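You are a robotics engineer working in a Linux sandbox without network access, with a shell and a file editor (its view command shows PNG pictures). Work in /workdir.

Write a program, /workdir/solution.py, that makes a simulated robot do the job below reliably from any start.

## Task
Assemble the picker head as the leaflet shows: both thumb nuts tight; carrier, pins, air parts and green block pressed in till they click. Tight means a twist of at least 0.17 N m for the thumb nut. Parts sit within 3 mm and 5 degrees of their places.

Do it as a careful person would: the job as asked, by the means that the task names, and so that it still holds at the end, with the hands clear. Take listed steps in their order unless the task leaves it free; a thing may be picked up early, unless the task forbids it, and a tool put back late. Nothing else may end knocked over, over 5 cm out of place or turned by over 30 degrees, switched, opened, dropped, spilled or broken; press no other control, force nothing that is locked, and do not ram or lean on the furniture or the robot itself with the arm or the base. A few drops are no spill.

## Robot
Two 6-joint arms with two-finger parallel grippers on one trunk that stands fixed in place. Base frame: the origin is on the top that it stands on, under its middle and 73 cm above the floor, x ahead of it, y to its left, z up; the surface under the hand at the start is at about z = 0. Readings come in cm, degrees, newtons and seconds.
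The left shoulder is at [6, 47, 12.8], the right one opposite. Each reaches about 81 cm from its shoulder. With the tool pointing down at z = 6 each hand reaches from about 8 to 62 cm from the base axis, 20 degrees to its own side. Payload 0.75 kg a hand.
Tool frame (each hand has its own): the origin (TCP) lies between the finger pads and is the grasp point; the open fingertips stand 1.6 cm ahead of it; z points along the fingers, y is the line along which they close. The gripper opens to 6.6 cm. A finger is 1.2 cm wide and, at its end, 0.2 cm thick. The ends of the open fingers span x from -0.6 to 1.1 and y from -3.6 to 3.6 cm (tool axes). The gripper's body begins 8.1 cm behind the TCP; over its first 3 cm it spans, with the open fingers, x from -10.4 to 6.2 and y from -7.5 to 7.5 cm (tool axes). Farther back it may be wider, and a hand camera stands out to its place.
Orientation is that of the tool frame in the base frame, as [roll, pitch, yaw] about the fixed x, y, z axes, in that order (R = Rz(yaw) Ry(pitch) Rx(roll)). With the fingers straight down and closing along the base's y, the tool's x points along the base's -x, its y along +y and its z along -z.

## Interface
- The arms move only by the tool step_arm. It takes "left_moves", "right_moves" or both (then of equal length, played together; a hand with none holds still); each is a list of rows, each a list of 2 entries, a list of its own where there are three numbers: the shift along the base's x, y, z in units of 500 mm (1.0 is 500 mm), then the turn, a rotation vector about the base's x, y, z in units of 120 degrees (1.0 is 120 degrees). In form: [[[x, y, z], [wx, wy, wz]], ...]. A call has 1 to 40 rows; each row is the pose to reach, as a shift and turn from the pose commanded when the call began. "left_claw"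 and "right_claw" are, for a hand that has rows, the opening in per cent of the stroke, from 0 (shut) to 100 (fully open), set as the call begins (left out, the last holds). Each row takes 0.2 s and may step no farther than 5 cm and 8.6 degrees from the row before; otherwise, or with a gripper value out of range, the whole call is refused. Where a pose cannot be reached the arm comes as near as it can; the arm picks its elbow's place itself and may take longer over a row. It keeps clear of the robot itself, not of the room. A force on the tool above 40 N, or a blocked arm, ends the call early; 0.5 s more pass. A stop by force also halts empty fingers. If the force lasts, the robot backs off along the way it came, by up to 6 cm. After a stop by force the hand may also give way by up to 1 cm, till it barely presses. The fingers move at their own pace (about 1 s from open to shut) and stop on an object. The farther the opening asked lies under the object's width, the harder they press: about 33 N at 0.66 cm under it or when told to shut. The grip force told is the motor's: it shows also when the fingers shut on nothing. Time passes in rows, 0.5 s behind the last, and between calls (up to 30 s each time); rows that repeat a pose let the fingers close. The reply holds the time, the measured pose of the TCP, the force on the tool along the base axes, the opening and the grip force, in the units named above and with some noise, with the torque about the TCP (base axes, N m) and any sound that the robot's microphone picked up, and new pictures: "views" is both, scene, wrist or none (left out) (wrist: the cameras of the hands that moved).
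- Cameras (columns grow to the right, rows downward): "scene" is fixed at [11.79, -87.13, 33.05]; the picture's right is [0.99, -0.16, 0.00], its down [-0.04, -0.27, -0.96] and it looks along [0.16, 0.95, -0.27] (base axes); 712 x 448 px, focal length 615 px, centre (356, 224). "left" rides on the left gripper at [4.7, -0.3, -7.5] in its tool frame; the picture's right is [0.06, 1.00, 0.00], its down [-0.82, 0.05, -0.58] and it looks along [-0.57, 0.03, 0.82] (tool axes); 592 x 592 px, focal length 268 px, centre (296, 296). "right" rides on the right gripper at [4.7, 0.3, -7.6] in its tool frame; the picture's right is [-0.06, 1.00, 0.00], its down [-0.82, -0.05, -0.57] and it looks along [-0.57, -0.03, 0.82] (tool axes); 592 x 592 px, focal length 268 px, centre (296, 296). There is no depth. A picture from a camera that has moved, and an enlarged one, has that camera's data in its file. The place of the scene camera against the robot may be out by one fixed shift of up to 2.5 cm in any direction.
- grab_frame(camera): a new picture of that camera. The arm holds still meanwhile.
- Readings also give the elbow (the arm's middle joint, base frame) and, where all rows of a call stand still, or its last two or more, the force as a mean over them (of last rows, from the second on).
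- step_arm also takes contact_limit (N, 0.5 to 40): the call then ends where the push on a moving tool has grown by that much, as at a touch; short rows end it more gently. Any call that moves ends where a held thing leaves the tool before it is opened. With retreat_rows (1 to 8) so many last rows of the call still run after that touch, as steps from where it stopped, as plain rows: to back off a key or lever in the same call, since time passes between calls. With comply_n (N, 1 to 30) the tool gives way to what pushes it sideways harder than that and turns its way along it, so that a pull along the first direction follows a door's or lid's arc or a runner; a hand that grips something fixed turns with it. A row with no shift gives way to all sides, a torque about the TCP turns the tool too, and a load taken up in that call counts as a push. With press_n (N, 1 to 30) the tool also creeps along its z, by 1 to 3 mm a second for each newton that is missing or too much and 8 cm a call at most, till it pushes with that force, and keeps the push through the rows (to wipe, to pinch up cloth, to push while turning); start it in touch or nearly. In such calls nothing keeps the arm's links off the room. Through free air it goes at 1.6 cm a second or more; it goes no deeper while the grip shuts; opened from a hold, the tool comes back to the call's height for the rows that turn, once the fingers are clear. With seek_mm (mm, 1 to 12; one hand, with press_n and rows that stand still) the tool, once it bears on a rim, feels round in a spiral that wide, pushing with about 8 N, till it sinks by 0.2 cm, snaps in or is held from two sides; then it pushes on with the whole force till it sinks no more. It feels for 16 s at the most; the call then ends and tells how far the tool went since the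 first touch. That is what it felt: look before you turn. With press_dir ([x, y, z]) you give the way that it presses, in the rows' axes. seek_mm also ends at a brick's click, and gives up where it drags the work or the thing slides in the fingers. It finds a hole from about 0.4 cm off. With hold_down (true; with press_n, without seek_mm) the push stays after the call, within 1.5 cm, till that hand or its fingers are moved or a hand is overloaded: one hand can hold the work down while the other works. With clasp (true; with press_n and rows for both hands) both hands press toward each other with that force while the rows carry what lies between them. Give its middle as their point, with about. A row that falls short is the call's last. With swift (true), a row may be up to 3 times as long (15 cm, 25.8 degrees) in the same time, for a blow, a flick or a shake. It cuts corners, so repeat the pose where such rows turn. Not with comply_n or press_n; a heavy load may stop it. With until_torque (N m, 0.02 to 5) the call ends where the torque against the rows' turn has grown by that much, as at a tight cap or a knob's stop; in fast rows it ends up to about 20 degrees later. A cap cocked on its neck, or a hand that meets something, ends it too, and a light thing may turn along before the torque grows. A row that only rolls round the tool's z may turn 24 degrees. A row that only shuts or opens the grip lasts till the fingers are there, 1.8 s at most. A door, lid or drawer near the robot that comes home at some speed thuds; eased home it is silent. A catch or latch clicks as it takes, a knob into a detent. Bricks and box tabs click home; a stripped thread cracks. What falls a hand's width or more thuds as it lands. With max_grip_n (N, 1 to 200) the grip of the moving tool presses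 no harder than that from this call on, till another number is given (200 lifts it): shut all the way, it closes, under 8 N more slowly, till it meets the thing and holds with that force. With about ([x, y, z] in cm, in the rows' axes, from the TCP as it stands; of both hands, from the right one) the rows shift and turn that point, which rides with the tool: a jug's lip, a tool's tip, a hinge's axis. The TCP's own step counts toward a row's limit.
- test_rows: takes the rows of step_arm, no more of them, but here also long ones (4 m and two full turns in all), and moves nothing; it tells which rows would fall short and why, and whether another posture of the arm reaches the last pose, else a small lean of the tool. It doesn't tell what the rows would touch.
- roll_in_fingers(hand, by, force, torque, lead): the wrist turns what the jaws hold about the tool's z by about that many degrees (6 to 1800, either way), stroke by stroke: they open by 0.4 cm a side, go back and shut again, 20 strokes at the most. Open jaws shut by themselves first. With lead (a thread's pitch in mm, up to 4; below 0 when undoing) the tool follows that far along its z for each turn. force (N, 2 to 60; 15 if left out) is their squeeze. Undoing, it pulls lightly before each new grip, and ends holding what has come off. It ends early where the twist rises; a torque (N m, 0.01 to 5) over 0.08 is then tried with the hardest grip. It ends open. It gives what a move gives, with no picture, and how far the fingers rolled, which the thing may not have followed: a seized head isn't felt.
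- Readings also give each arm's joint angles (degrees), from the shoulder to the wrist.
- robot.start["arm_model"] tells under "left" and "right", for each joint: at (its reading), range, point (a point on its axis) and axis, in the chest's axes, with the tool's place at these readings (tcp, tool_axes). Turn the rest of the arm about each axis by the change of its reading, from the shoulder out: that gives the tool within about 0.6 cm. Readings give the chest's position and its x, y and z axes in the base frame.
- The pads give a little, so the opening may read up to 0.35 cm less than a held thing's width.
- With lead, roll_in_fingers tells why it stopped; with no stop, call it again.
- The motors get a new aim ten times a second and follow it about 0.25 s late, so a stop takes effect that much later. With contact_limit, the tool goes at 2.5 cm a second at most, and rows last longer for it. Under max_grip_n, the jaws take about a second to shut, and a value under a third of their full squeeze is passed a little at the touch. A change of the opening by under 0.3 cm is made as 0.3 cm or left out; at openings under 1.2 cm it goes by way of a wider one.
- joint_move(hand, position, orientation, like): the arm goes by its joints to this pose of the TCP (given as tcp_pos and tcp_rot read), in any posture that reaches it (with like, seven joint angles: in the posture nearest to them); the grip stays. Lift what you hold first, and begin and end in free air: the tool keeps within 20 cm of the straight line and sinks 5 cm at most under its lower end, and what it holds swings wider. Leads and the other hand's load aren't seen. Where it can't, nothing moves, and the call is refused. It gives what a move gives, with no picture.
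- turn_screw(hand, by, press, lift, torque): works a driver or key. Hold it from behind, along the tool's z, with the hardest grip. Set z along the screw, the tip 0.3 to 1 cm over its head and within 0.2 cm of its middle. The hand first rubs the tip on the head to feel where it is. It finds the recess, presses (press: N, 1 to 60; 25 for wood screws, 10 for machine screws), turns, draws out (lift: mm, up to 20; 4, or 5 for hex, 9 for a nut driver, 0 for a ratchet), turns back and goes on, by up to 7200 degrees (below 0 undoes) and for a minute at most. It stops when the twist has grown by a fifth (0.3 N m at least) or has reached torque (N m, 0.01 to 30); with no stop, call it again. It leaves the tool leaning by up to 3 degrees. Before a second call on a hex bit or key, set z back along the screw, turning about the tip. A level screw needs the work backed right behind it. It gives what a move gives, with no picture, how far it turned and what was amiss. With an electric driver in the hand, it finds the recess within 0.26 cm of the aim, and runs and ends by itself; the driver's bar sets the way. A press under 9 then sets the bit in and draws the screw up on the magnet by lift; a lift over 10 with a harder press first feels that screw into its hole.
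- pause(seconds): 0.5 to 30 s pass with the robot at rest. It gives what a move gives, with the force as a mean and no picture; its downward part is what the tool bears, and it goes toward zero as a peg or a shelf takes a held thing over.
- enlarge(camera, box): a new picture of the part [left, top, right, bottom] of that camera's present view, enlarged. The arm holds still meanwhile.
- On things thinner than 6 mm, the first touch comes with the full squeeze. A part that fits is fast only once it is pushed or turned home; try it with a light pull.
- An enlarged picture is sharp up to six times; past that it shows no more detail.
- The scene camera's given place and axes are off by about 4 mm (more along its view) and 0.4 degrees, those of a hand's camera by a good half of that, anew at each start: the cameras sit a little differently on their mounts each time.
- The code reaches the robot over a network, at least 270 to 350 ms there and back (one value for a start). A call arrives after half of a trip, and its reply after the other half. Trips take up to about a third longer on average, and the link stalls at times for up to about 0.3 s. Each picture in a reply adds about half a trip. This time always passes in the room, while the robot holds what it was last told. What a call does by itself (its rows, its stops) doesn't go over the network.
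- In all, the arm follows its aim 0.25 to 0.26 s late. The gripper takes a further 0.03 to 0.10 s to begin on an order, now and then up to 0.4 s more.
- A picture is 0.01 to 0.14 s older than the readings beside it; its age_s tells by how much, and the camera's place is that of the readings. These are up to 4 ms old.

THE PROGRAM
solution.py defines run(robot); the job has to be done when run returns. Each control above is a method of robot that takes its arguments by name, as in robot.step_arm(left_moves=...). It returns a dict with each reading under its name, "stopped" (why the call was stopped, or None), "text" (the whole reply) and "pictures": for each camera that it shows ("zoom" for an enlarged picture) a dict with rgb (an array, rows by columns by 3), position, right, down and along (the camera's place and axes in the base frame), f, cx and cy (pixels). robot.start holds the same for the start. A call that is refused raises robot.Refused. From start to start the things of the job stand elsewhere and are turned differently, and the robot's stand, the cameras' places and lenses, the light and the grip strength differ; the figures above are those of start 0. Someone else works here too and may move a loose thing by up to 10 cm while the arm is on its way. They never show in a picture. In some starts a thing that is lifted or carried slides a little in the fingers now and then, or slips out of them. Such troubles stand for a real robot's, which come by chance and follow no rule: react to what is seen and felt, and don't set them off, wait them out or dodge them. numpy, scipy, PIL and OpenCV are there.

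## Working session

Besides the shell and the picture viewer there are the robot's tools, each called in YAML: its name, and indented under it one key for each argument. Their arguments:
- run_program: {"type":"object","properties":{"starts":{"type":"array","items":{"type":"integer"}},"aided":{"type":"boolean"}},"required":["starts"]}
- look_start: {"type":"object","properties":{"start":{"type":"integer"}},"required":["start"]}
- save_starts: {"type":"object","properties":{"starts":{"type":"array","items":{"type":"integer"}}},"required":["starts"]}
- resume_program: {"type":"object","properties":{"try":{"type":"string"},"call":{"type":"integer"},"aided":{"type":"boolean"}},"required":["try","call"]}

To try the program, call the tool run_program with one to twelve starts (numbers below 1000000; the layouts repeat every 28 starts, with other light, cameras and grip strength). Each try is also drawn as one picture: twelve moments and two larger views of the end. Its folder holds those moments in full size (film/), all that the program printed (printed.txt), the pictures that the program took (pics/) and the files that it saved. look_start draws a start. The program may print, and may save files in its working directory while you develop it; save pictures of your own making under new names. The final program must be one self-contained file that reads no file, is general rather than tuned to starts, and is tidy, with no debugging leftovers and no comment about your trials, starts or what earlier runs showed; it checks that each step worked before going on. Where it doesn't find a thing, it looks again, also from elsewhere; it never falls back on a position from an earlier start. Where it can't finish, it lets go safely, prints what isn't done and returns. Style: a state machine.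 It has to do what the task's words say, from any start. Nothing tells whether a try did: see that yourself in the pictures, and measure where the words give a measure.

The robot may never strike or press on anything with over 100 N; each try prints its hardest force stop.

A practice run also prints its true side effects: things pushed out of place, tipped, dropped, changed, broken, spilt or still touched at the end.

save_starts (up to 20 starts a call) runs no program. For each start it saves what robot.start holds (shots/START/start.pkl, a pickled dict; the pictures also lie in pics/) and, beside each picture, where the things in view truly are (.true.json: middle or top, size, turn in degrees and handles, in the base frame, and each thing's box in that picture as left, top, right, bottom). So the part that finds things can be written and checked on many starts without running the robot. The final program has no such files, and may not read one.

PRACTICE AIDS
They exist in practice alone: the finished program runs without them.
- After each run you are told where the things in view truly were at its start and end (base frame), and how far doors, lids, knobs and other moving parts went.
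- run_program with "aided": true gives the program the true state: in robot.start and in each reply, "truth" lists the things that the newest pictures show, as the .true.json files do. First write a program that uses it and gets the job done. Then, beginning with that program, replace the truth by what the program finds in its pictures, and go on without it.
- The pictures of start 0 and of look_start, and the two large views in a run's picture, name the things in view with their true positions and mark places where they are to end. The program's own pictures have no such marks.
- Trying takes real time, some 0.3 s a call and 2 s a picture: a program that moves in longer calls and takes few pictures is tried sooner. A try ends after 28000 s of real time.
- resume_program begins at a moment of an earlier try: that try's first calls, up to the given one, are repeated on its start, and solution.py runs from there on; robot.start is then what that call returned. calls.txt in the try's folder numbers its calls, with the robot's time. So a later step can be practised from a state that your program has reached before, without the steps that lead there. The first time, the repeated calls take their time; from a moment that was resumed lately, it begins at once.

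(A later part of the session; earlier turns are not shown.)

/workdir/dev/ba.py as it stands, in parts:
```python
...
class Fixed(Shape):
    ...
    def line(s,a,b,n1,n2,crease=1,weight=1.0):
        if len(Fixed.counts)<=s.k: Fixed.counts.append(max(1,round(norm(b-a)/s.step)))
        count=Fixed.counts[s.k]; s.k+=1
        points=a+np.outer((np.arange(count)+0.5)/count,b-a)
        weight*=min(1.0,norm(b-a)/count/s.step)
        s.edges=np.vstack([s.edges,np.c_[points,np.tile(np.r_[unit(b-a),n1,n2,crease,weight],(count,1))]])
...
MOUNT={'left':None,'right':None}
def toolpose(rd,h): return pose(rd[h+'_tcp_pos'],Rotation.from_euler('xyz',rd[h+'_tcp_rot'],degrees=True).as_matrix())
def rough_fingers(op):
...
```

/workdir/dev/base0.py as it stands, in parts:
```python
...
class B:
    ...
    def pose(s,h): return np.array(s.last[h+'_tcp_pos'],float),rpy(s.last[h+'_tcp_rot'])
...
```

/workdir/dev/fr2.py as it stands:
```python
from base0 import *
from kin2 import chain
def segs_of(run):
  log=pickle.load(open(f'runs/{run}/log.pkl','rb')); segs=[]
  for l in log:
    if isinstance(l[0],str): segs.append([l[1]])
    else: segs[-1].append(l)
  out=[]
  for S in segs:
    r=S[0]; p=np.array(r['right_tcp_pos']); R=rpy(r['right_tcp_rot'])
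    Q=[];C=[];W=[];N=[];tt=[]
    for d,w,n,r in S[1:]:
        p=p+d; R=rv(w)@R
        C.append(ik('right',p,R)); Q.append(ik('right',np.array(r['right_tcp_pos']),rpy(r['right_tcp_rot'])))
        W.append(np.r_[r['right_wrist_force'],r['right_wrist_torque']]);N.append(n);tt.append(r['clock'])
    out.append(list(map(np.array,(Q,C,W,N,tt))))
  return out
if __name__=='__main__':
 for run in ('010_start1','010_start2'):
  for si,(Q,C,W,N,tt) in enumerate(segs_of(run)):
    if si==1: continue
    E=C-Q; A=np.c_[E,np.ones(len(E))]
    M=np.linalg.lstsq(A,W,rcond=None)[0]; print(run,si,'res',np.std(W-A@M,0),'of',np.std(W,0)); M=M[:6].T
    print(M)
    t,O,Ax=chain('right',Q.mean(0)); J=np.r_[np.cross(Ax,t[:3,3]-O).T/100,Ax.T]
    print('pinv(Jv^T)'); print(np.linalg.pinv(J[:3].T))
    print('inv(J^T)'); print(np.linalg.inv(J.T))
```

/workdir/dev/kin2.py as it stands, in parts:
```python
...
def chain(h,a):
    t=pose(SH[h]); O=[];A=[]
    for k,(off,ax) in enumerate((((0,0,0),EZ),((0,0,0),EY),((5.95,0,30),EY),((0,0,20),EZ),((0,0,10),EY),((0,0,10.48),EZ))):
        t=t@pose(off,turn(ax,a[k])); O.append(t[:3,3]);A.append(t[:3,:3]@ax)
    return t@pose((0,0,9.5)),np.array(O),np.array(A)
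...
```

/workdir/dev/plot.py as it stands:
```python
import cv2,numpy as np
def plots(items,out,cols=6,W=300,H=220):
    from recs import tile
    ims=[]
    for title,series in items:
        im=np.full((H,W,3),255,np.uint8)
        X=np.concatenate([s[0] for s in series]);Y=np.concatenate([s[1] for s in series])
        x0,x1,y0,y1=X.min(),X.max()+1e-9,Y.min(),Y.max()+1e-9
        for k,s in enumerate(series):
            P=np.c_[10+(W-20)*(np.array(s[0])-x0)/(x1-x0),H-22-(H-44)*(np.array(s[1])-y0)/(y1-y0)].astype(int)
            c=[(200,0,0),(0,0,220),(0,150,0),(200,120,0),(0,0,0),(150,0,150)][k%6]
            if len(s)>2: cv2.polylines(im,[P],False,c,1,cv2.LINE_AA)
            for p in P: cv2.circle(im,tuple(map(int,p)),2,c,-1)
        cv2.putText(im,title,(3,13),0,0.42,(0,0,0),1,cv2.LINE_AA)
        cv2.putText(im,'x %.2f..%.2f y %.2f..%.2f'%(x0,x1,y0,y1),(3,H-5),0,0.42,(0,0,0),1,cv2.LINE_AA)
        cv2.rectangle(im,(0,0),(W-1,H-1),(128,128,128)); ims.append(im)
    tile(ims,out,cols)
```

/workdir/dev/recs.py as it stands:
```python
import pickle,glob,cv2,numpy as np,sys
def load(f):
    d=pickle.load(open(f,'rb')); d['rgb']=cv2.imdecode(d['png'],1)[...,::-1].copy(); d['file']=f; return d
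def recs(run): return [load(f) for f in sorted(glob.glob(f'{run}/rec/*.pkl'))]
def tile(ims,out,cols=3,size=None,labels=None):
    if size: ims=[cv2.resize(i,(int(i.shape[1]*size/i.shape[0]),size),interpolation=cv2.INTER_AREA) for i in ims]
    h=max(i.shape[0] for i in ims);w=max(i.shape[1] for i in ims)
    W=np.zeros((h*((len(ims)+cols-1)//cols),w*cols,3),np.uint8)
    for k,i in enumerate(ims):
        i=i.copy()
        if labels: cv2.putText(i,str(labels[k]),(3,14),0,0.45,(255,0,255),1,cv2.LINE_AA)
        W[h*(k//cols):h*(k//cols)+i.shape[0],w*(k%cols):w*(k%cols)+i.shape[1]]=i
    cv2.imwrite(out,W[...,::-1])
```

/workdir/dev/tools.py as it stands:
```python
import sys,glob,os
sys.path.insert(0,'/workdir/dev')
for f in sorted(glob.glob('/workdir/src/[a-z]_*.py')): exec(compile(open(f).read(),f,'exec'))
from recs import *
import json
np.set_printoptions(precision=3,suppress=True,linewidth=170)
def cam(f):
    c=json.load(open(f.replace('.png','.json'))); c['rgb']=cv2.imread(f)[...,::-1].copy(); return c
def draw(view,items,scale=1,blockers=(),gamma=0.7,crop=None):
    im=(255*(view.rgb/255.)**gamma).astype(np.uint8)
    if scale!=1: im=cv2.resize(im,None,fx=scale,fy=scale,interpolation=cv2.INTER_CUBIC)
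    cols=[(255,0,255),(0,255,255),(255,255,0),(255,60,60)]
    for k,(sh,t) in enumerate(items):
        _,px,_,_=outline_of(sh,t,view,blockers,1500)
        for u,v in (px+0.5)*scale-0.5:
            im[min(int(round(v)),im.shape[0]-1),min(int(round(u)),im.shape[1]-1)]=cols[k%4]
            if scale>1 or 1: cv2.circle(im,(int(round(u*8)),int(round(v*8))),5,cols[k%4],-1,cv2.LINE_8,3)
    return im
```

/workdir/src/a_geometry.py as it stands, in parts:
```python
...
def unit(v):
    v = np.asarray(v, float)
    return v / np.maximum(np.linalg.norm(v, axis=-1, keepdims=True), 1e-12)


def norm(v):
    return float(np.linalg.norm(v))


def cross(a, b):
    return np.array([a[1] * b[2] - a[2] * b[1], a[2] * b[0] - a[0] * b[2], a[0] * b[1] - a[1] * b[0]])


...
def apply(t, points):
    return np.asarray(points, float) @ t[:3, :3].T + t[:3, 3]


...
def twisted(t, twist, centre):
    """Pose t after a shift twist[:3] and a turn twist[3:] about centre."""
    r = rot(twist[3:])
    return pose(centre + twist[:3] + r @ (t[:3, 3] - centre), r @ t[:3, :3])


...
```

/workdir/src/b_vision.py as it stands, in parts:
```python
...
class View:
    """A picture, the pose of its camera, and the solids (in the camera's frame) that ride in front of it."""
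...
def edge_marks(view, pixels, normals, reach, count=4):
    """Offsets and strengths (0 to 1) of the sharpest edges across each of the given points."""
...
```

View /workdir/pics/a.png

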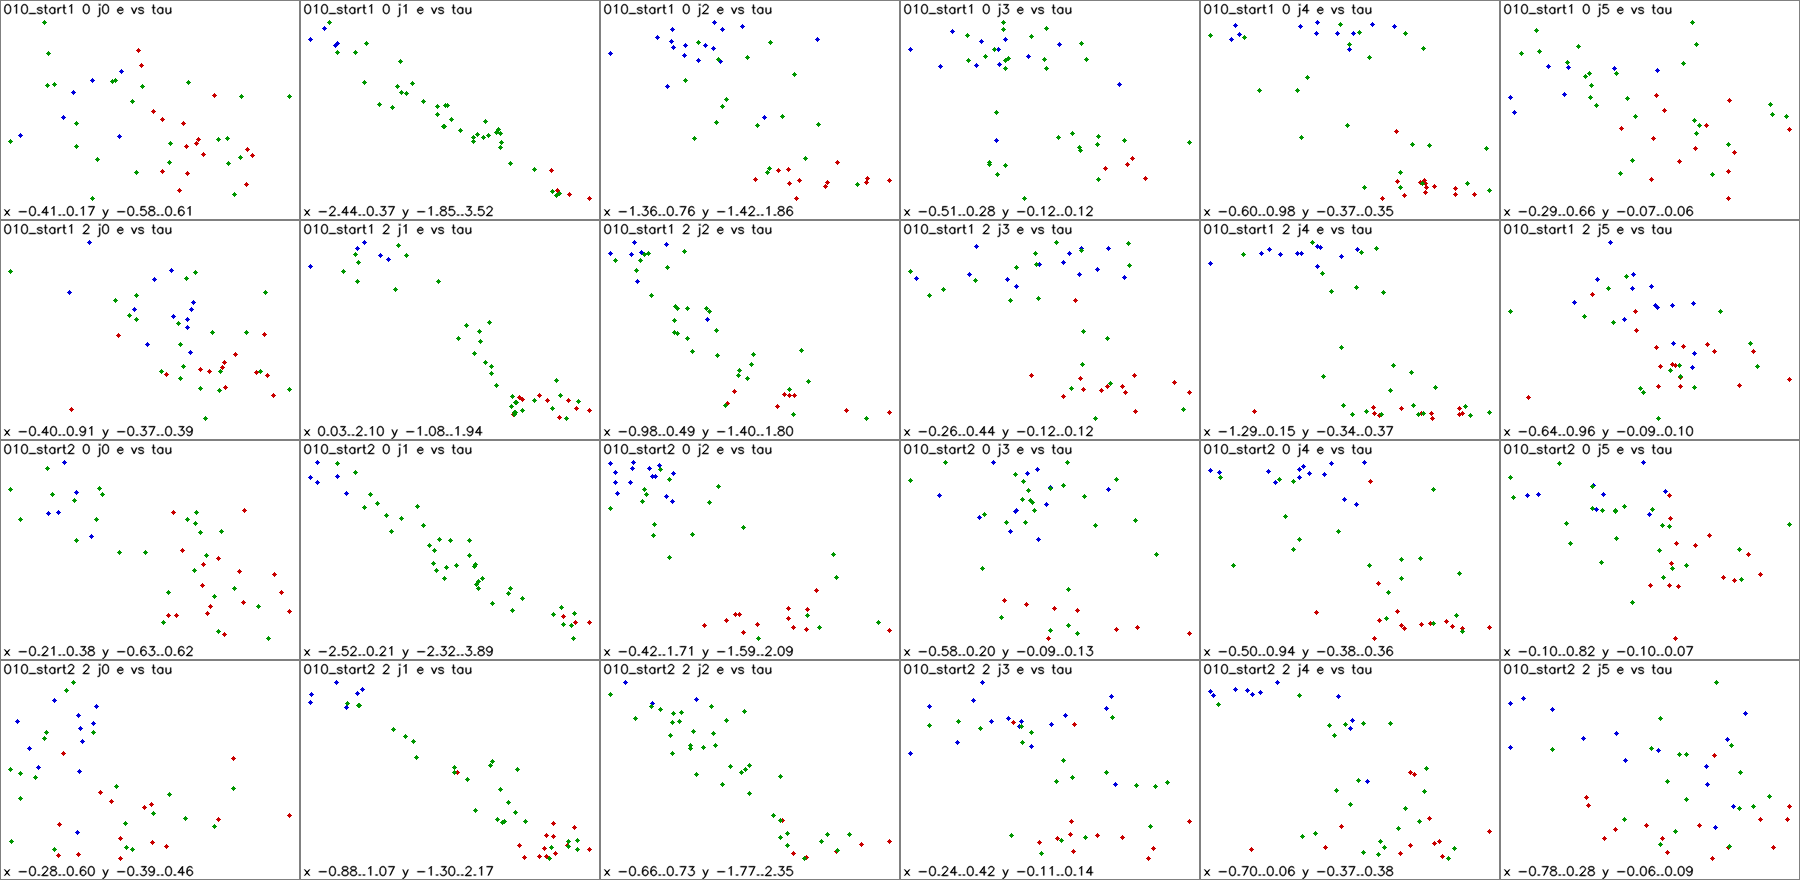

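```bash
cd /workdir; cat > t.py <<'E'
import sys; sys.path.insert(0,'dev')
from fr2 import *
from plot import plots
items=[];ser=[[],[],[],[],[],[]]
KP=np.array([3,2.2,3,0.6,1.5,0.3])
for run,si in (('010_start1',0),('010_start2',0),('010_start1',2),('010_start2',2)):
    Q,C,W,N,tt=segs_of(run)[si]; E=C-Q; T=[]
    for q,w in zip(Q,W):
        t,O,Ax=chain('right',q); J=np.r_[np.cross(Ax,t[:3,3]-O).T/100,Ax.T]; M=np.linalg.inv(J.T)[:3]
        tw=np.linalg.solve(Ax[3:].T,w[3:]); T.append(np.r_[np.linalg.solve(M[:,:3],w[:3]-M[:,3:]@tw),tw])
    T=np.array(T); dc=np.r_[np.zeros((1,6)),np.diff(C,axis=0)]
    r=E+T/KP
    t,O,Ax=chain('right',Q.mean(0)); J=np.r_[np.cross(Ax,t[:3,3]-O).T,Ax.T]
    rc=np.radians(r)@J.T; rc[:,3:]=np.degrees(rc[:,3:])
    for j in range(6): items.append((f'{run} {si} cart{j} resid',[(np.arange(len(r)),rc[:,j],1)]))
    dcc=np.radians(dc)@J.T
    print([round(np.corrcoef(rc[:,j],dcc[:,j])[0,1],2) for j in range(6)], rc.std(0), np.diff(rc,axis=0).std(0))
plots(items,'pics/a.png')
E
python t.py; head -c 900 runs/010_start1/calls.txt; tail -n 4 runs/010_start1/calls.txt
```

```text
[np.float64(0.41), np.float64(0.25), np.float64(0.03), np.float64(0.3), np.float64(0.19), np.float64(0.33)] [0.102 0.084 0.159 0.253 0.184 0.171] [0.117 0.098 0.19  0.252 0.209 0.211]
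[np.float64(0.43), np.float64(0.13), np.float64(0.06), np.float64(0.24), np.float64(0.11), np.float64(0.09)] [0.087 0.066 0.124 0.18  0.176 0.159] [0.122 0.082 0.189 0.248 0.223 0.211]
[np.float64(0.02), np.float64(0.16), np.float64(0.03), np.float64(0.14), np.float64(0.19), np.float64(0.07)] [0.076 0.096 0.102 0.179 0.135 0.147] [0.085 0.09  0.077 0.238 0.201 0.209]
[np.float64(-0.08), np.float64(0.02), np.float64(-0.04), np.float64(0.17), np.float64(0.27), np.float64(0.33)] [0.076 0.07  0.085 0.156 0.181 0.187] [0.077 0.079 0.077 0.191 0.248 0.222]
1 1.7 s step_arm
2 4.2 s step_arm
3 5.7 s step_arm
4 6.8 s step_arm
5 8.2 s step_arm
6 9.3 s step_arm
7 10.7 s step_arm
8 11.8 s step_arm
9 13.3 s step_arm
10 14.4 s step_arm
11 15.9 s step_arm
12 16.9 s step_arm
13 18.4 s step_arm
14 19.5 s step_arm
15 20.9 s step_arm
16 22.1 s step_arm
17 23.6 s step_arm
18 24.6 s step_arm
19 26.1 s step_arm
20 27.1 s step_arm
21 28.6 s step_arm
22 29.7 s step_arm
23 31.1 s step_arm
24 32.2 s step_arm
25 33.7 s step_arm
26 34.7 s step_arm
27 36.2 s step_arm
28 37.3 s step_arm
29 38.8 s step_arm
30 39.9 s step_arm
31 41.4 s step_arm
32 42.4 s step_arm
33 43.9 s step_arm
34 45.0 s step_arm
35 46.4 s step_arm
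36 47.5 s step_arm
37 49.0 s step_arm
38 50.0 s step_arm
39 51.5 s step_arm
40 52.6 s step_arm
41 54.1 s step_arm
42 55.1 s step_arm
43 56.6 s step_arm
44 57.7 s step_arm
45 59.1 s step_arm
46 60.2 s step_arm
47 61.6 s step_arm
48 67.5 s pause
49 70.139 193.3 s step_arm
140 194.4 s step_arm
141 195.8 s step_arm
142 201.8 s pause
```

View /workdir/pics/a.png

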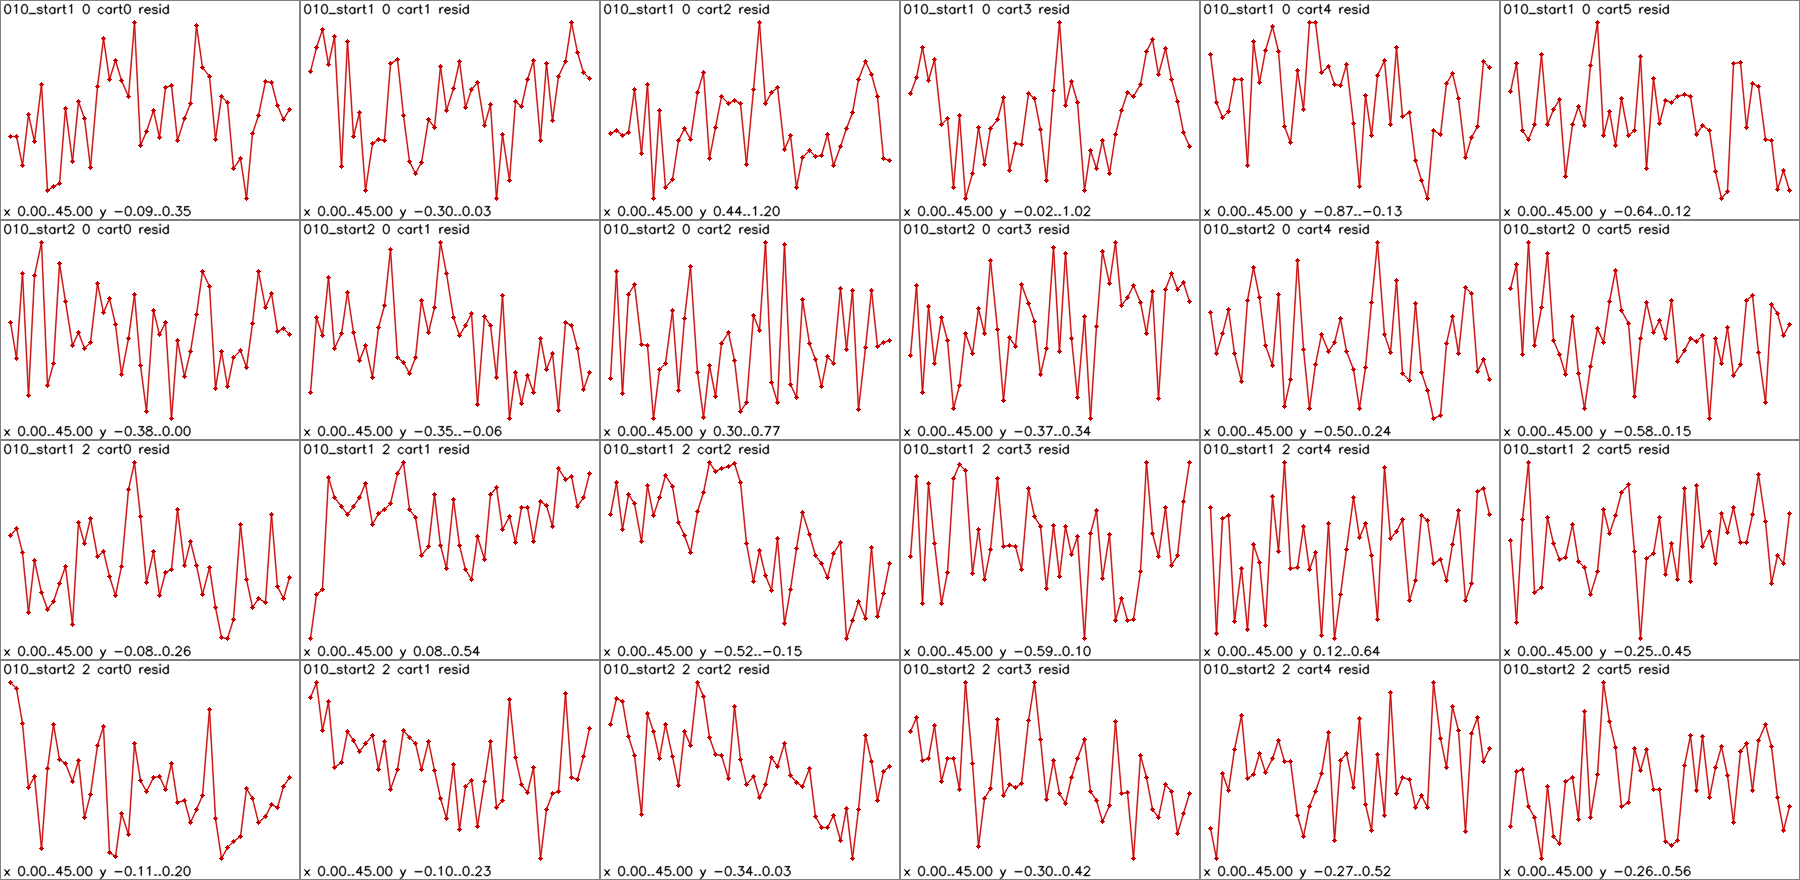

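```bash
cd /workdir; cat > t.py <<'E'
import sys; sys.path.insert(0,'dev')
from fr2 import *
from plot import plots
KP=np.array([3,2.2,3,0.6,1.5,0.3]); rows=[]
for run,si in (('010_start1',0),('010_start2',0),('010_start1',2),('010_start2',2)):
    Q,C,W,N,tt=segs_of(run)[si]; E=C-Q; T=[]
    for q,w in zip(Q,W):
        t,O,Ax=chain('right',q); J=np.r_[np.cross(Ax,t[:3,3]-O).T/100,Ax.T]; M=np.linalg.inv(J.T)[:3]
        tw=np.linalg.solve(Ax[3:].T,w[3:]); T.append(np.r_[np.linalg.solve(M[:,:3],w[:3]-M[:,3:]@tw),tw])
    T=np.array(T); dc=np.r_[np.zeros((1,6)),np.diff(C,axis=0)]
    r=E+T/KP; r-=r.mean(0)
    t,O,Ax=chain('right',Q.mean(0)); J=np.r_[np.cross(Ax,t[:3,3]-O).T,Ax.T]
    rc=np.radians(r)@J.T; rc[:,3:]=np.degrees(rc[:,3:]); dcc=np.radians(dc)@J.T;dcc[:,3:]=np.degrees(dcc[:,3:])
    for i in range(1,len(r)): rows.append((np.linalg.norm(dcc[i,:3]),np.linalg.norm(dcc[i,3:]),N[i],*(rc[i]-rc[i-1]),*rc[i]))
    print('joint resid',r.std(0))
rows=np.array(rows)
for lo,hi in ((-1,0.001),(0.001,0.15),(0.15,0.25),(0.25,0.4),(0.4,0.8),(0.8,5)):
  for n in (1,3):
    m=(rows[:,0]>lo)&(rows[:,0]<=hi)&(rows[:,2]==n)
    print(lo,hi,n,m.sum(),'change',np.sqrt((rows[m,3:9]**2).mean(0)),'abs',np.sqrt((rows[m,9:]**2).mean(0)))
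E
python t.py
```

```text
joint resid [0.14  0.195 0.336 0.152 0.306 0.224]
joint resid [0.113 0.216 0.343 0.155 0.276 0.176]
joint resid [0.248 0.208 0.176 0.154 0.245 0.293]
joint resid [0.193 0.176 0.196 0.146 0.154 0.258]
-1 0.001 1 8 change [0.041 0.029 0.074 0.076 0.084 0.115] abs [0.1   0.06  0.089 0.142 0.216 0.167]
-1 0.001 3 12 change [0.091 0.036 0.181 0.194 0.159 0.087] abs [0.091 0.062 0.087 0.156 0.141 0.162]
0.001 0.15 1 7 change [0.092 0.095 0.063 0.262 0.229 0.296] abs [0.098 0.103 0.143 0.14  0.132 0.22 ]
0.001 0.15 3 8 change [0.07  0.058 0.102 0.197 0.295 0.193] abs [0.063 0.073 0.051 0.211 0.179 0.159]
0.15 0.25 1 18 change [0.109 0.089 0.147 0.252 0.177 0.165] abs [0.08  0.069 0.12  0.18  0.16  0.174]
0.15 0.25 3 11 change [0.071 0.084 0.167 0.225 0.213 0.212] abs [0.066 0.074 0.136 0.202 0.208 0.145]
0.25 0.4 1 19 change [0.099 0.084 0.163 0.27  0.242 0.218] abs [0.078 0.088 0.152 0.264 0.176 0.161]
0.25 0.4 3 19 change [0.107 0.088 0.143 0.211 0.252 0.235] abs [0.085 0.08  0.129 0.159 0.164 0.135]
0.4 0.8 1 20 change [0.121 0.112 0.136 0.253 0.229 0.247] abs [0.07  0.067 0.108 0.17  0.162 0.181]
0.4 0.8 3 26 change [0.131 0.093 0.163 0.246 0.235 0.261] abs [0.095 0.081 0.146 0.225 0.188 0.172]
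0.8 5 1 16 change [0.091 0.103 0.163 0.264 0.215 0.166] abs [0.075 0.061 0.105 0.185 0.168 0.175]
0.8 5 3 12 change [0.096 0.096 0.106 0.227 0.254 0.236] abs [0.127 0.091 0.107 0.226 0.133 0.156]
```

```bash
cd /workdir; cat > t.py <<'E'
import sys; sys.path.insert(0,'dev')
from tools import *
R=[r for r in recs('runs/008_start1') if r['tag']=='finger']
print([(r['cam'],r['read']['right_opening'],r['read']['left_opening'],round(r['f'])) for r in R])
tile([(255*(r['rgb']/255.)**0.45).astype(np.uint8) for r in R[:8]],'pics/a.png',4,size=480)
E
python t.py
```

```text
[('left', 6.59, 6.59, 268), ('zoom', 6.59, 6.59, 720), ('left', 6.59, 4.0, 268), ('zoom', 6.59, 4.0, 720), ('left', 6.59, 2.0, 268), ('zoom', 6.59, 2.0, 720), ('left', 6.59, 1.0, 268), ('zoom', 6.59, 1.0, 720), ('left', 6.59, 0.0, 268), ('zoom', 6.59, 0.0, 720), ('right', 6.59, 6.56, 268), ('zoom', 6.59, 6.56, 720), ('right', 4.0, 6.56, 268), ('zoom', 4.0, 6.56, 720), ('right', 2.0, 6.56, 268), ('zoom', 2.0, 6.56, 720), ('right', 1.0, 6.56, 268), ('zoom', 1.0, 6.56, 720), ('right', 0.0, 6.56, 268), ('zoom', 0.0, 6.56, 720)]
```

View /workdir/pics/a.png

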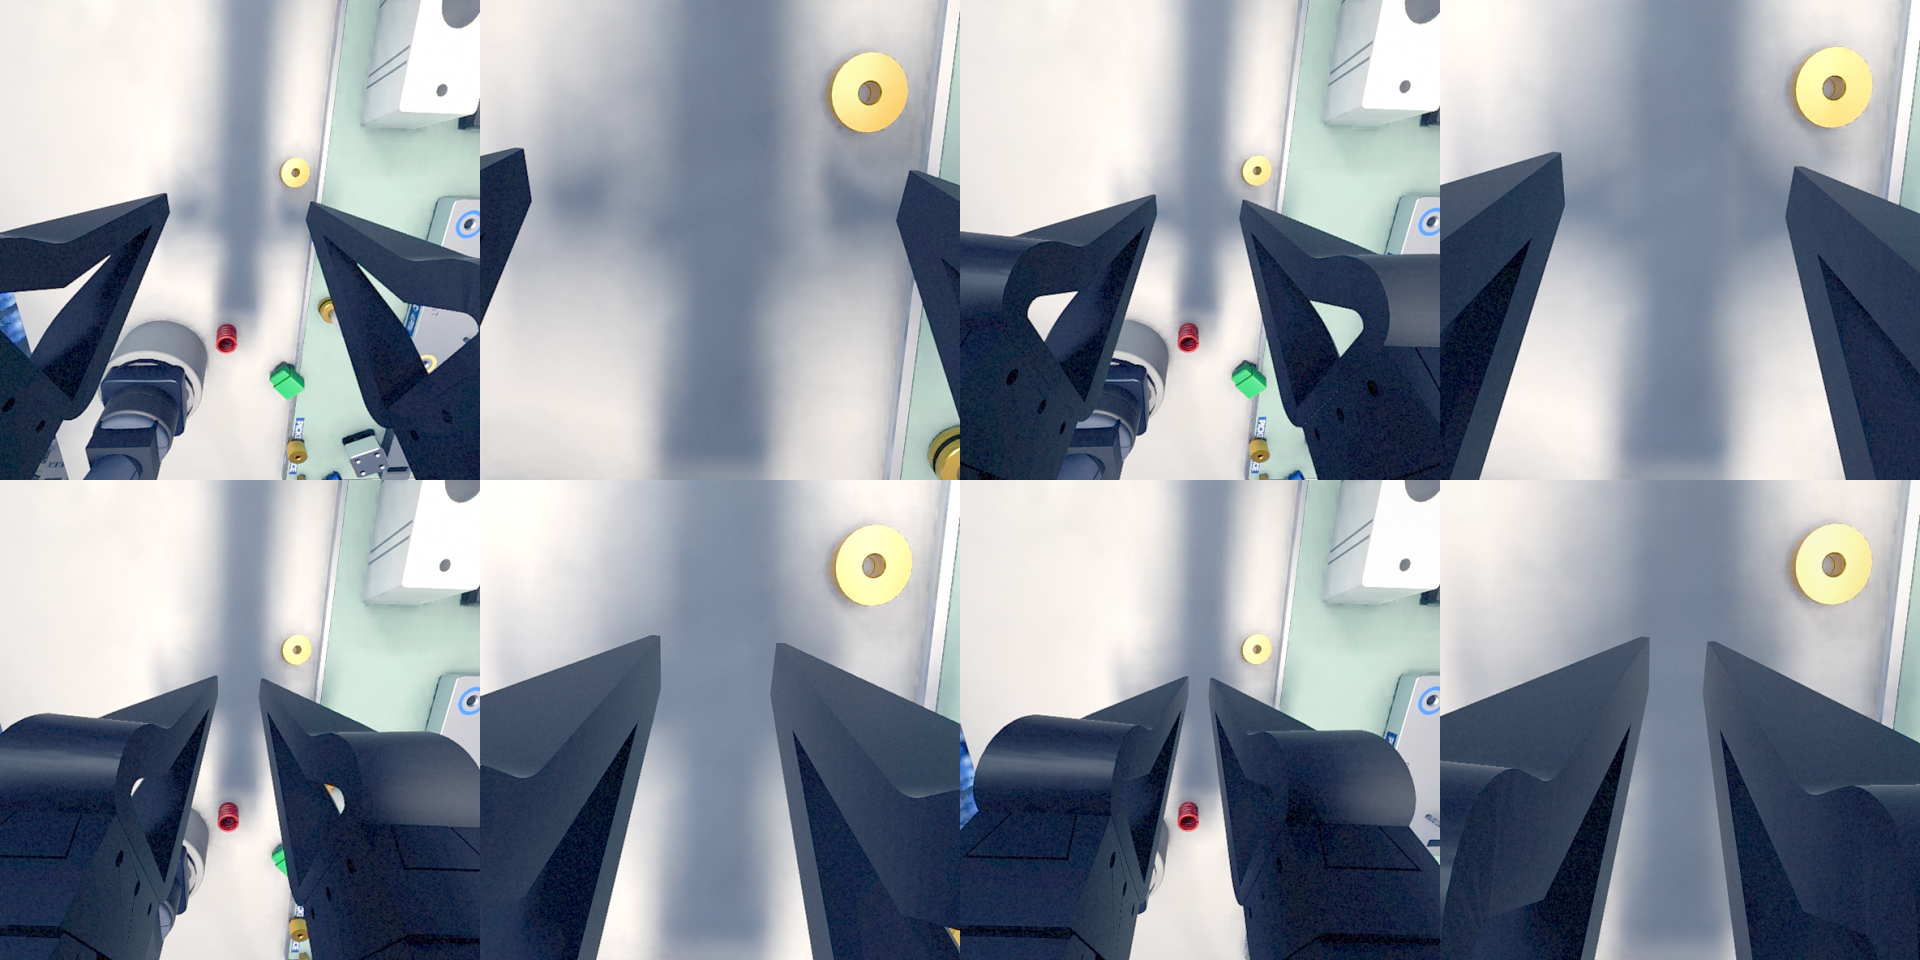

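```bash
cd /workdir; cat > dev/fing.py <<'E'
from ba import *
from scipy.optimize import least_squares
groups=[]
for h in ('left','right'):
    vs=[]
    for r in recs('runs/008_start1'):
        if r['tag']!='finger' : continue
        v=View(r); rd=r['read']
        if min(('left','right'),key=lambda k:norm(np.array(rd[k+'_tcp_pos'])-v.pose[:3,3]))!=h: continue
        v.pose=inv(toolpose(rd,h))@v.pose; vs.append((v,rd[h+'_opening']))
    groups.append(vs)
for s in range(18):
    if s==1: continue
    st=pickle.load(open(f'shots/{s}/start.pkl','rb'))
    for h in ('left','right'):
        v=View(st['pictures'][h]); v.pose=inv(toolpose(st,h))@v.pose; groups.append([(v,st[h+'_opening'])])
names=['x0','x1','z','t','y0','fx','fy','nx','ny','y1']
p0=np.array([-.3,.85,1.6,.2,0,-2.3,.2,2.3,1.9,0.]); sp=np.array([.3,.3,.05,.2,.2,.5,.3,.5,.5,.1])
def lines(p,op,s):
    x0,x1,z,t,y0,fx,fy,nx,ny,y1=p; h=op/2
    P=lambda x,y,zz:np.array([x,s*(h+y),zz])
    return [(P(x1,y1+t,z),P(nx,ny,-3),0.05,0.55),(P(x0,y0,z),P(x1,y1,z),0.15,0.85),(P(x0,y0,z),P(fx,fy,-3),0.05,0.95),(P(x1,y1,z),P(x1,y1+t,z),0.3,0.7)]
tw=np.zeros((len(groups),6)); p=p0.copy()
def proj(v,T,P):
    l=apply(inv(T@v.pose),P); return l[...,:2]/l[...,2:]*v.f+v.centre
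def TT(t): return twisted(np.eye(4),t,np.array([4.7,0,-7.6]))
for reach in (14,8,4,2,2):
    obs=[]
    for gi,G in enumerate(groups):
        for v,op in G:
            for s in (1,-1):
                for li,(a,b,u0,u1) in enumerate(lines(p,op,s)):
                    if li==3 and (v.f<300 or reach>4): continue
                    n=(14,4,14,2)[li]
                    px=proj(v,TT(tw[gi]),a+np.outer(np.linspace(u0,u1,n),b-a)); d=unit(px[-1]-px[0]); nr=np.tile([d[1],-d[0]],(n,1))
                    ok=((px>12)&(px<580)).all(1)
                    if ok.sum()<2: continue
                    pl,st=edge_marks(v,px[ok],nr[ok],int(reach*(v.f/268)**0.7),1)
                    obs.append((gi,v,op,s,li,(px[ok]+nr[ok]*pl)[st[:,0]>0.7]))
    def resg(gi,p,t):
        out=[]
        T=TT(t)
        for g,v,op,s,li,q in byg[gi]:
            a,b=proj(v,T,np.array(lines(p,op,s)[li][:2])); d=unit(b-a); out.append((q-a)@[d[1],-d[0]])
        return np.concatenate(out)
    byg=[[o for o in obs if o[0]==g] for g in range(len(groups))]
    S=np.r_[[.2]*3,np.radians([.25]*3)]
    for it in range(6):
        H=np.diag(1/sp**2); g=(p0-p)/sp**2; keep=[]; rr=[]
        for gi in range(len(groups)):
            r=resg(gi,p,tw[gi]); J=np.array([(resg(gi,p+1e-4*e[6:],tw[gi]+1e-4*e[:6])-r)/1e-4 for e in np.eye(16)]).T
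            c=reach/4+0.3; w=1/(1+(r/c)**2)**2/0.6**2; A=J.T@(J*w[:,None]); b=-J.T@(w*r); A[:6,:6]+=np.diag(1/S**2); b[:6]-=tw[gi]/S**2
            K=A[6:,:6]@np.linalg.inv(A[:6,:6]); H+=A[6:,6:]-K@A[:6,6:]; g+=b[6:]-K@b[:6]; keep.append((A,b)); rr.append(np.median(abs(r)))
        d=np.linalg.solve(H,g); p+=d
        for gi,(A,b) in enumerate(keep): tw[gi]+=np.linalg.solve(A[:6,:6],b[:6]-A[:6,6:]@d)
    print(reach,dict(zip(names,p.round(3).tolist())),np.round(rr,2)[:12])
print(np.sqrt(np.diag(np.linalg.inv(H))))
t=tw.copy(); t[:,3:]=np.degrees(t[:,3:]); print(t[:6]); print(t.mean(0),t.std(0))
print([ (G[0][0].pose[:3,3].round(2),G[0][0].f) for G in groups[:8]]); print(np.mean([G[0][0].pose for G in groups[::2]],0),np.mean([G[0][0].pose for G in groups[1::2]],0))
ims=[]
for v,op in groups[0][1::2]+groups[0][:1]:
    im=(255*(v.rgb/255.)**0.45).astype(np.uint8)
    for s in (1,-1):
        for a,b,_,_ in lines(p,op,s):
            q=proj(v,TT(tw[0]),np.array([a,b])); cv2.line(im,tuple((q[0]*8).astype(int).tolist()),tuple((q[1]*8).astype(int).tolist()),(255,0,255),1,cv2.LINE_AA,3)
    ims.append(im)
tile(ims,'pics/a.png',3)
E
python dev/fing.py
```

```text
14 {'x0': -0.212, 'x1': 0.763, 'z': 1.708, 't': 0.238, 'y0': -0.01, 'fx': -1.966, 'fy': 0.481, 'nx': 1.813, 'ny': 1.999, 'y1': -0.016} [0.67 0.57 0.1  0.19 0.37 0.15 1.09 0.14 0.27 0.17 0.16 0.15]
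8 {'x0': -0.202, 'x1': 0.791, 'z': 1.695, 't': 0.152, 'y0': -0.012, 'fx': -1.914, 'fy': 0.471, 'nx': 1.789, 'ny': 2.046, 'y1': -0.007} [0.78 0.49 0.08 0.09 0.13 0.09 0.21 0.07 0.13 0.1  0.09 0.08]
4 {'x0': -0.165, 'x1': 0.822, 'z': 1.635, 't': 0.148, 'y0': -0.015, 'fx': -1.85, 'fy': 0.458, 'nx': 1.791, 'ny': 2.047, 'y1': -0.007} [0.62 0.47 0.05 0.08 0.1  0.09 0.08 0.05 0.1  0.09 0.06 0.08]
2 {'x0': -0.151, 'x1': 0.831, 'z': 1.608, 't': 0.153, 'y0': -0.014, 'fx': -1.822, 'fy': 0.453, 'nx': 1.796, 'ny': 2.032, 'y1': -0.006} [0.36 0.47 0.06 0.07 0.11 0.08 0.06 0.05 0.08 0.08 0.07 0.07]
2 {'x0': -0.149, 'x1': 0.832, 'z': 1.605, 't': 0.154, 'y0': -0.014, 'fx': -1.817, 'fy': 0.452, 'nx': 1.792, 'ny': 2.046, 'y1': -0.006} [0.3  0.48 0.05 0.07 0.11 0.08 0.07 0.05 0.08 0.08 0.07 0.08]
[0.034 0.034 0.028 0.007 0.002 0.035 0.004 0.035 0.035 0.003]
[[ 0.229  0.071 -0.109  0.52   0.265  0.604]
 [ 0.185 -0.029 -0.05   0.335  0.255  0.45 ]
 [-0.349 -0.255 -0.153 -0.096 -0.022 -0.1  ]
 [ 0.087  0.183  0.047 -0.146 -0.099  0.236]
 [-0.217 -0.01   0.207 -0.246 -0.151 -0.163]
 [ 0.117  0.072  0.207  0.028 -0.131  0.246]]
[-0.002 -0.005 -0.002  0.037  0.002  0.012] [0.192 0.18  0.273 0.177 0.109 0.226]
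[(array([ 4.66, -0.16, -7.62]), 267.5), (array([ 4.66,  0.29, -7.65]), 267.5), (array([ 4.84, -0.2 , -7.56]), 267.5), (array([ 4.71,  0.24, -7.64]), 267.5), (array([ 4.84, -0.41, -7.56]), 267.5), (array([ 4.64,  0.24, -7.64]), 267.5), (array([ 4.55, -0.27, -7.57]), 267.5), (array([ 4.76,  0.36, -7.63]), 267.5)]
[[ 0.06  -0.817 -0.574  4.722]
 [ 0.998  0.049  0.035 -0.258]
 [-0.    -0.575  0.818 -7.581]
 [ 0.     0.     0.     1.   ]] [[-0.06  -0.817 -0.574  4.712]
 [ 0.998 -0.049 -0.034  0.272]
 [ 0.    -0.575  0.818 -7.629]
 [ 0.     0.     0.     1.   ]]
```

View /workdir/pics/a.png

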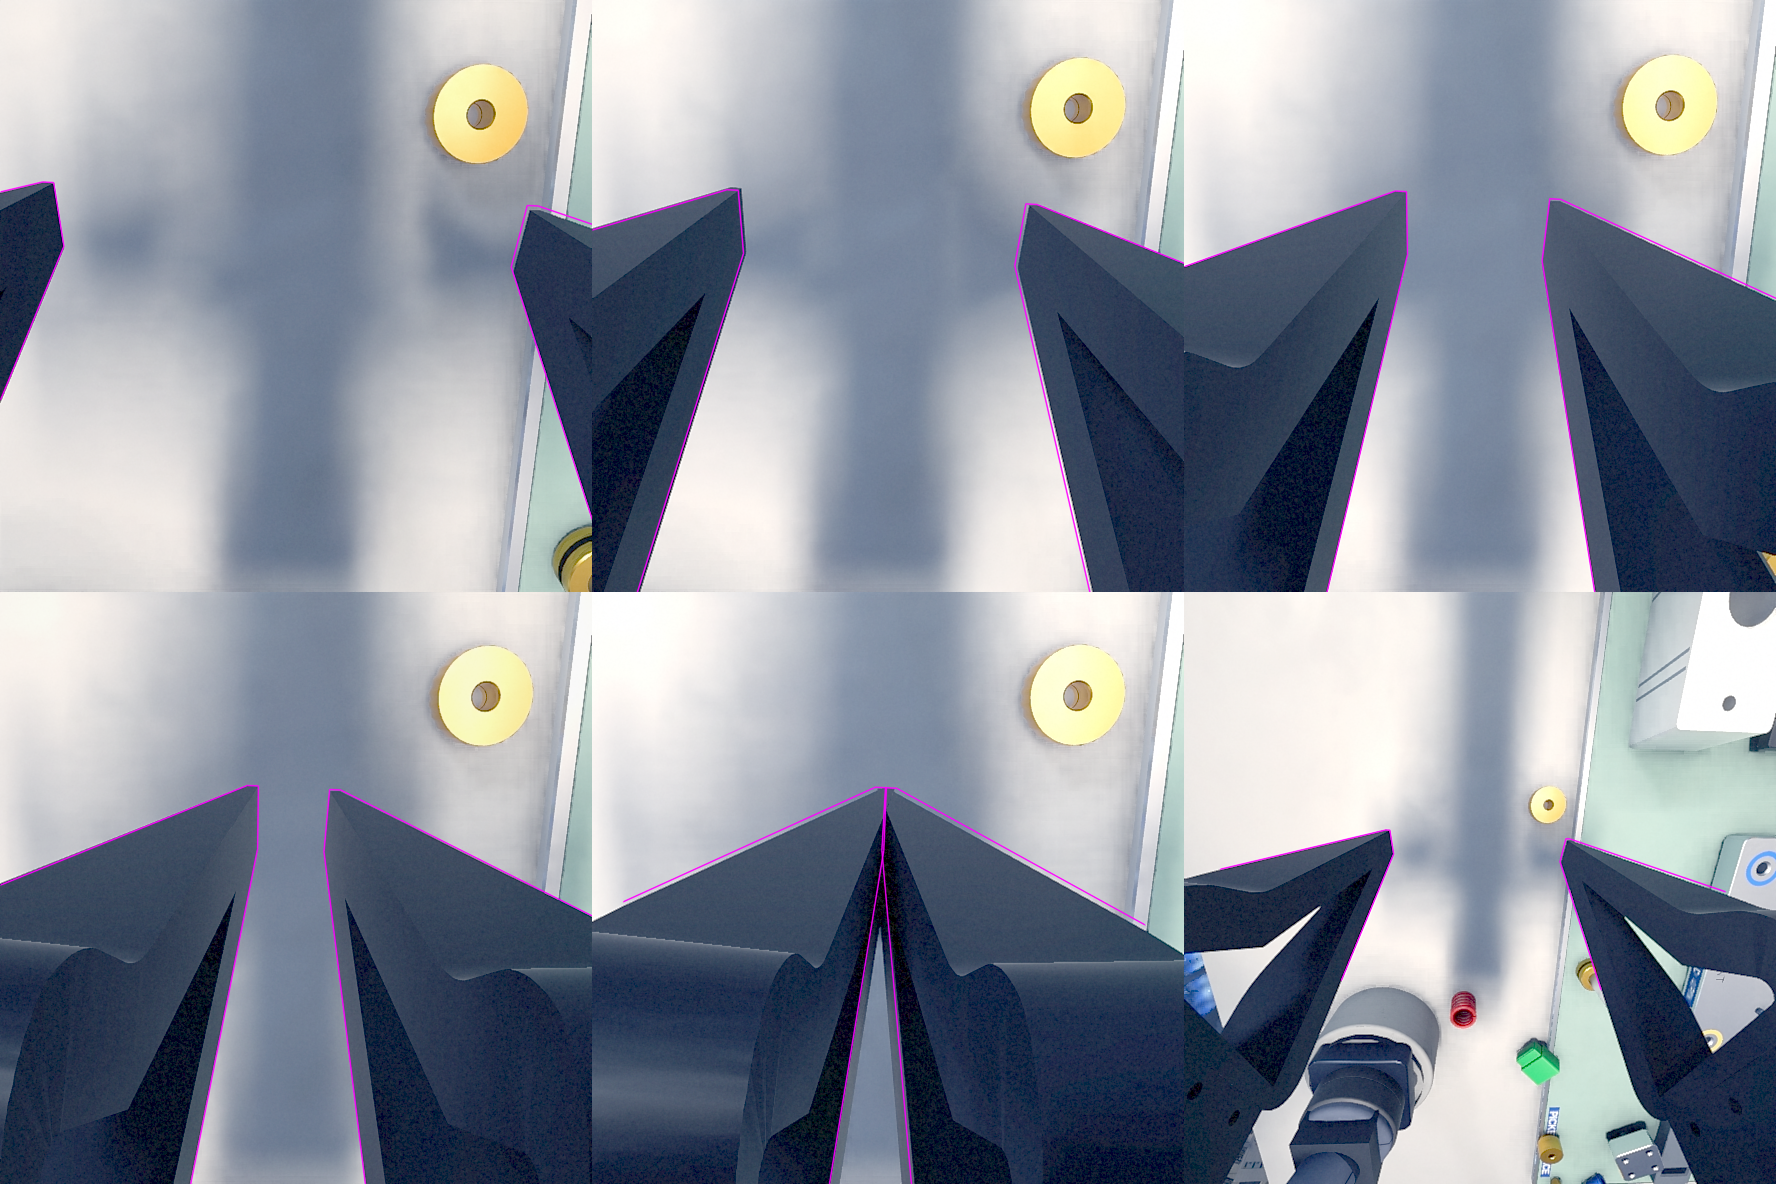

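```bash
cd /workdir; python - <<'E'
s=open('dev/fing.py').read()
s=s.replace("if r['tag']!='finger' : continue","if r['tag']!='finger': continue")
s=s.replace("v.pose=inv(toolpose(rd,h))@v.pose; vs.append","\n        if rd[h+'_opening']<0.5: continue\n        v.pose=inv(toolpose(rd,h))@v.pose; vs.append")
s=s.replace("def lines(p,op,s):\n    x0,x1,z,t,y0,fx,fy,nx,ny,y1=p; h=op/2","""p0=np.r_[p0,np.zeros(10),np.zeros(16),0,0,0];sp=np.r_[sp,np.ones(10)*0.1,np.ones(16)*0.04,.02,.02,.02]
names=names+['d'+n for n in names]
OPS={}
def lines(p,op,s):
    x0,x1,z,t,y0,fx,fy,nx,ny,y1=p[:10]+s*p[10:20]; h=op/2
    if op in OPS: h+=p[20+2*OPS[op]+(s>0)]""")
s=s.replace("tw=np.zeros(","for gi in (0,1):\n    G=groups[gi]; groups[gi]=[(v,op+1e-5*(gi+1)) for v,op in G]\n    for v,op in groups[gi]: OPS.setdefault(op,len(OPS))\ntw=np.zeros(")
s=s.replace("np.eye(16)","np.eye(45)").replace("for reach in (14,8,4,2,2)","for reach in (14,8,4,3,2,2)").replace("range(6):\n        H","range(4):\n        H")
s=s.replace("print(np.sqrt(np.diag(np.linalg.inv(H))))","print(p[20:],OPS)")
s=s.replace("print([ (G[0][0]","#print([ (G[0][0]")
open('dev/fing.py','w').write(s)
E
python dev/fing.py | tail -12
```

```text
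4 {'x0': -0.168, 'x1': 0.807, 'z': 1.631, 't': 0.203, 'y0': -0.026, 'fx': -1.881, 'fy': 0.462, 'nx': 1.695, 'ny': 2.355, 'y1': -0.022, 'dx0': -0.009, 'dx1': -0.006, 'dz': 0.008, 'dt': -0.0, 'dy0': 0.019, 'dfx': -0.023, 'dfy': 0.023, 'dnx': -0.002, 'dny': 0.017, 'dy1': 0.02} [0.18 0.25 0.06 0.08 0.12 0.07 0.08 0.04 0.1  0.09 0.07 0.09]
3 {'x0': -0.161, 'x1': 0.816, 'z': 1.616, 't': 0.192, 'y0': -0.022, 'fx': -1.869, 'fy': 0.465, 'nx': 1.69, 'ny': 2.376, 'y1': -0.017, 'dx0': -0.0, 'dx1': 0.001, 'dz': -0.008, 'dt': 0.001, 'dy0': 0.012, 'dfx': -0.009, 'dfy': 0.014, 'dnx': 0.003, 'dny': 0.0, 'dy1': 0.013} [0.15 0.23 0.06 0.08 0.12 0.07 0.07 0.05 0.09 0.09 0.06 0.08]
2 {'x0': -0.157, 'x1': 0.817, 'z': 1.61, 't': 0.198, 'y0': -0.022, 'fx': -1.862, 'fy': 0.463, 'nx': 1.692, 'ny': 2.373, 'y1': -0.018, 'dx0': 0.002, 'dx1': 0.002, 'dz': -0.011, 'dt': 0.001, 'dy0': 0.013, 'dfx': -0.004, 'dfy': 0.013, 'dnx': 0.004, 'dny': -0.004, 'dy1': 0.013} [0.14 0.22 0.06 0.08 0.12 0.07 0.07 0.05 0.09 0.09 0.06 0.08]
2 {'x0': -0.157, 'x1': 0.816, 'z': 1.608, 't': 0.199, 'y0': -0.022, 'fx': -1.861, 'fy': 0.463, 'nx': 1.691, 'ny': 2.375, 'y1': -0.017, 'dx0': 0.003, 'dx1': 0.003, 'dz': -0.012, 'dt': -0.0, 'dy0': 0.012, 'dfx': -0.002, 'dfy': 0.013, 'dnx': 0.005, 'dny': -0.006, 'dy1': 0.012} [0.14 0.22 0.06 0.08 0.12 0.07 0.07 0.05 0.08 0.09 0.06 0.08]
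[-0.015  0.004 -0.023  0.027  0.016 -0.016  0.022 -0.014  0.003  0.034  0.005  0.016  0.012  0.015  0.033 -0.01   0.     0.     0.   ] {6.5900099999999995: 0, 4.00001: 1, 2.00001: 2, 1.00001: 3, 6.59002: 4, 4.00002: 5, 2.00002: 6, 1.00002: 7}
[[ 0.255 -0.033  0.015  0.208 -0.057 -0.001]
 [ 0.242 -0.061 -0.044  0.117 -0.064  0.27 ]
 [-0.375 -0.246 -0.136 -0.149  0.028 -0.081]
 [ 0.075  0.196  0.079 -0.147 -0.126  0.23 ]
 [-0.236  0.006  0.233 -0.272 -0.131 -0.119]
 [ 0.099  0.081  0.235  0.006 -0.114  0.236]]
[-0.001 -0.003 -0.004 -0.005  0.002  0.014] [0.2   0.166 0.286 0.154 0.092 0.183]
```

```bash
cd /workdir; cat > t.py <<'E'
import sys; sys.path.insert(0,'dev')
from fr2 import *
for run,si in (('010_start1',0),('010_start2',0),('010_start1',2),('010_start2',2)):
    Q,C,W,N,tt=segs_of(run)[si]; E=C-Q; T=[]
    for q,w in zip(Q,W):
        t,O,Ax=chain('right',q); J=np.r_[np.cross(Ax,t[:3,3]-O).T/100,Ax.T]; M=np.linalg.inv(J.T)[:3]
        tw=np.linalg.solve(Ax[3:].T,w[3:]); T.append(np.r_[np.linalg.solve(M[:,:3],w[:3]-M[:,3:]@tw),tw])
    T=np.array(T); dc=np.r_[np.zeros((1,6)),np.diff(C,axis=0)]; th=[.5,1,1,.7,.8,.7]
    up=[dc[:,j]>th[j] for j in range(6)];dn=[dc[:,j]<-th[j] for j in range(6)]
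    de=np.array([(E[up[j],j].mean()-E[dn[j],j].mean())/2 for j in range(6)]); tu=np.array([T[up[j],j].mean() for j in range(6)]); td=np.array([T[dn[j],j].mean() for j in range(6)])
    print(run,si,'half band',de,'tau up',tu,'tau down',td,'kp',(td-tu)/2/de)
E
python t.py
```

```text
010_start1 0 half band [0.157 0.935 0.503 0.232 0.364 0.315] tau up [-0.077 -1.338 -1.09  -0.081 -0.312 -0.024] tau down [-0.018  2.193  1.387  0.085  0.316  0.006] kp [0.19  1.888 2.461 0.356 0.863 0.047]
010_start2 0 half band [0.173 0.901 0.508 0.138 0.268 0.2  ] tau up [-0.092 -1.092 -1.225 -0.073 -0.308 -0.028] tau down [0.3   2.601 1.736 0.084 0.306 0.051] kp [1.133 2.049 2.917 0.57  1.144 0.197]
010_start1 2 half band [0.174 0.628 0.515 0.179 0.321 0.155] tau up [-0.123 -0.826 -1.166 -0.083 -0.321 -0.035] tau down [0.163 1.781 1.602 0.085 0.323 0.039] kp [0.824 2.076 2.684 0.47  1.002 0.238]
010_start2 2 half band [0.163 0.676 0.545 0.167 0.207 0.187] tau up [-0.193 -0.564 -1.496 -0.082 -0.235 -0.031] tau down [0.12  1.779 2.349 0.081 0.301 0.039] kp [0.962 1.733 3.528 0.49  1.296 0.186]
```

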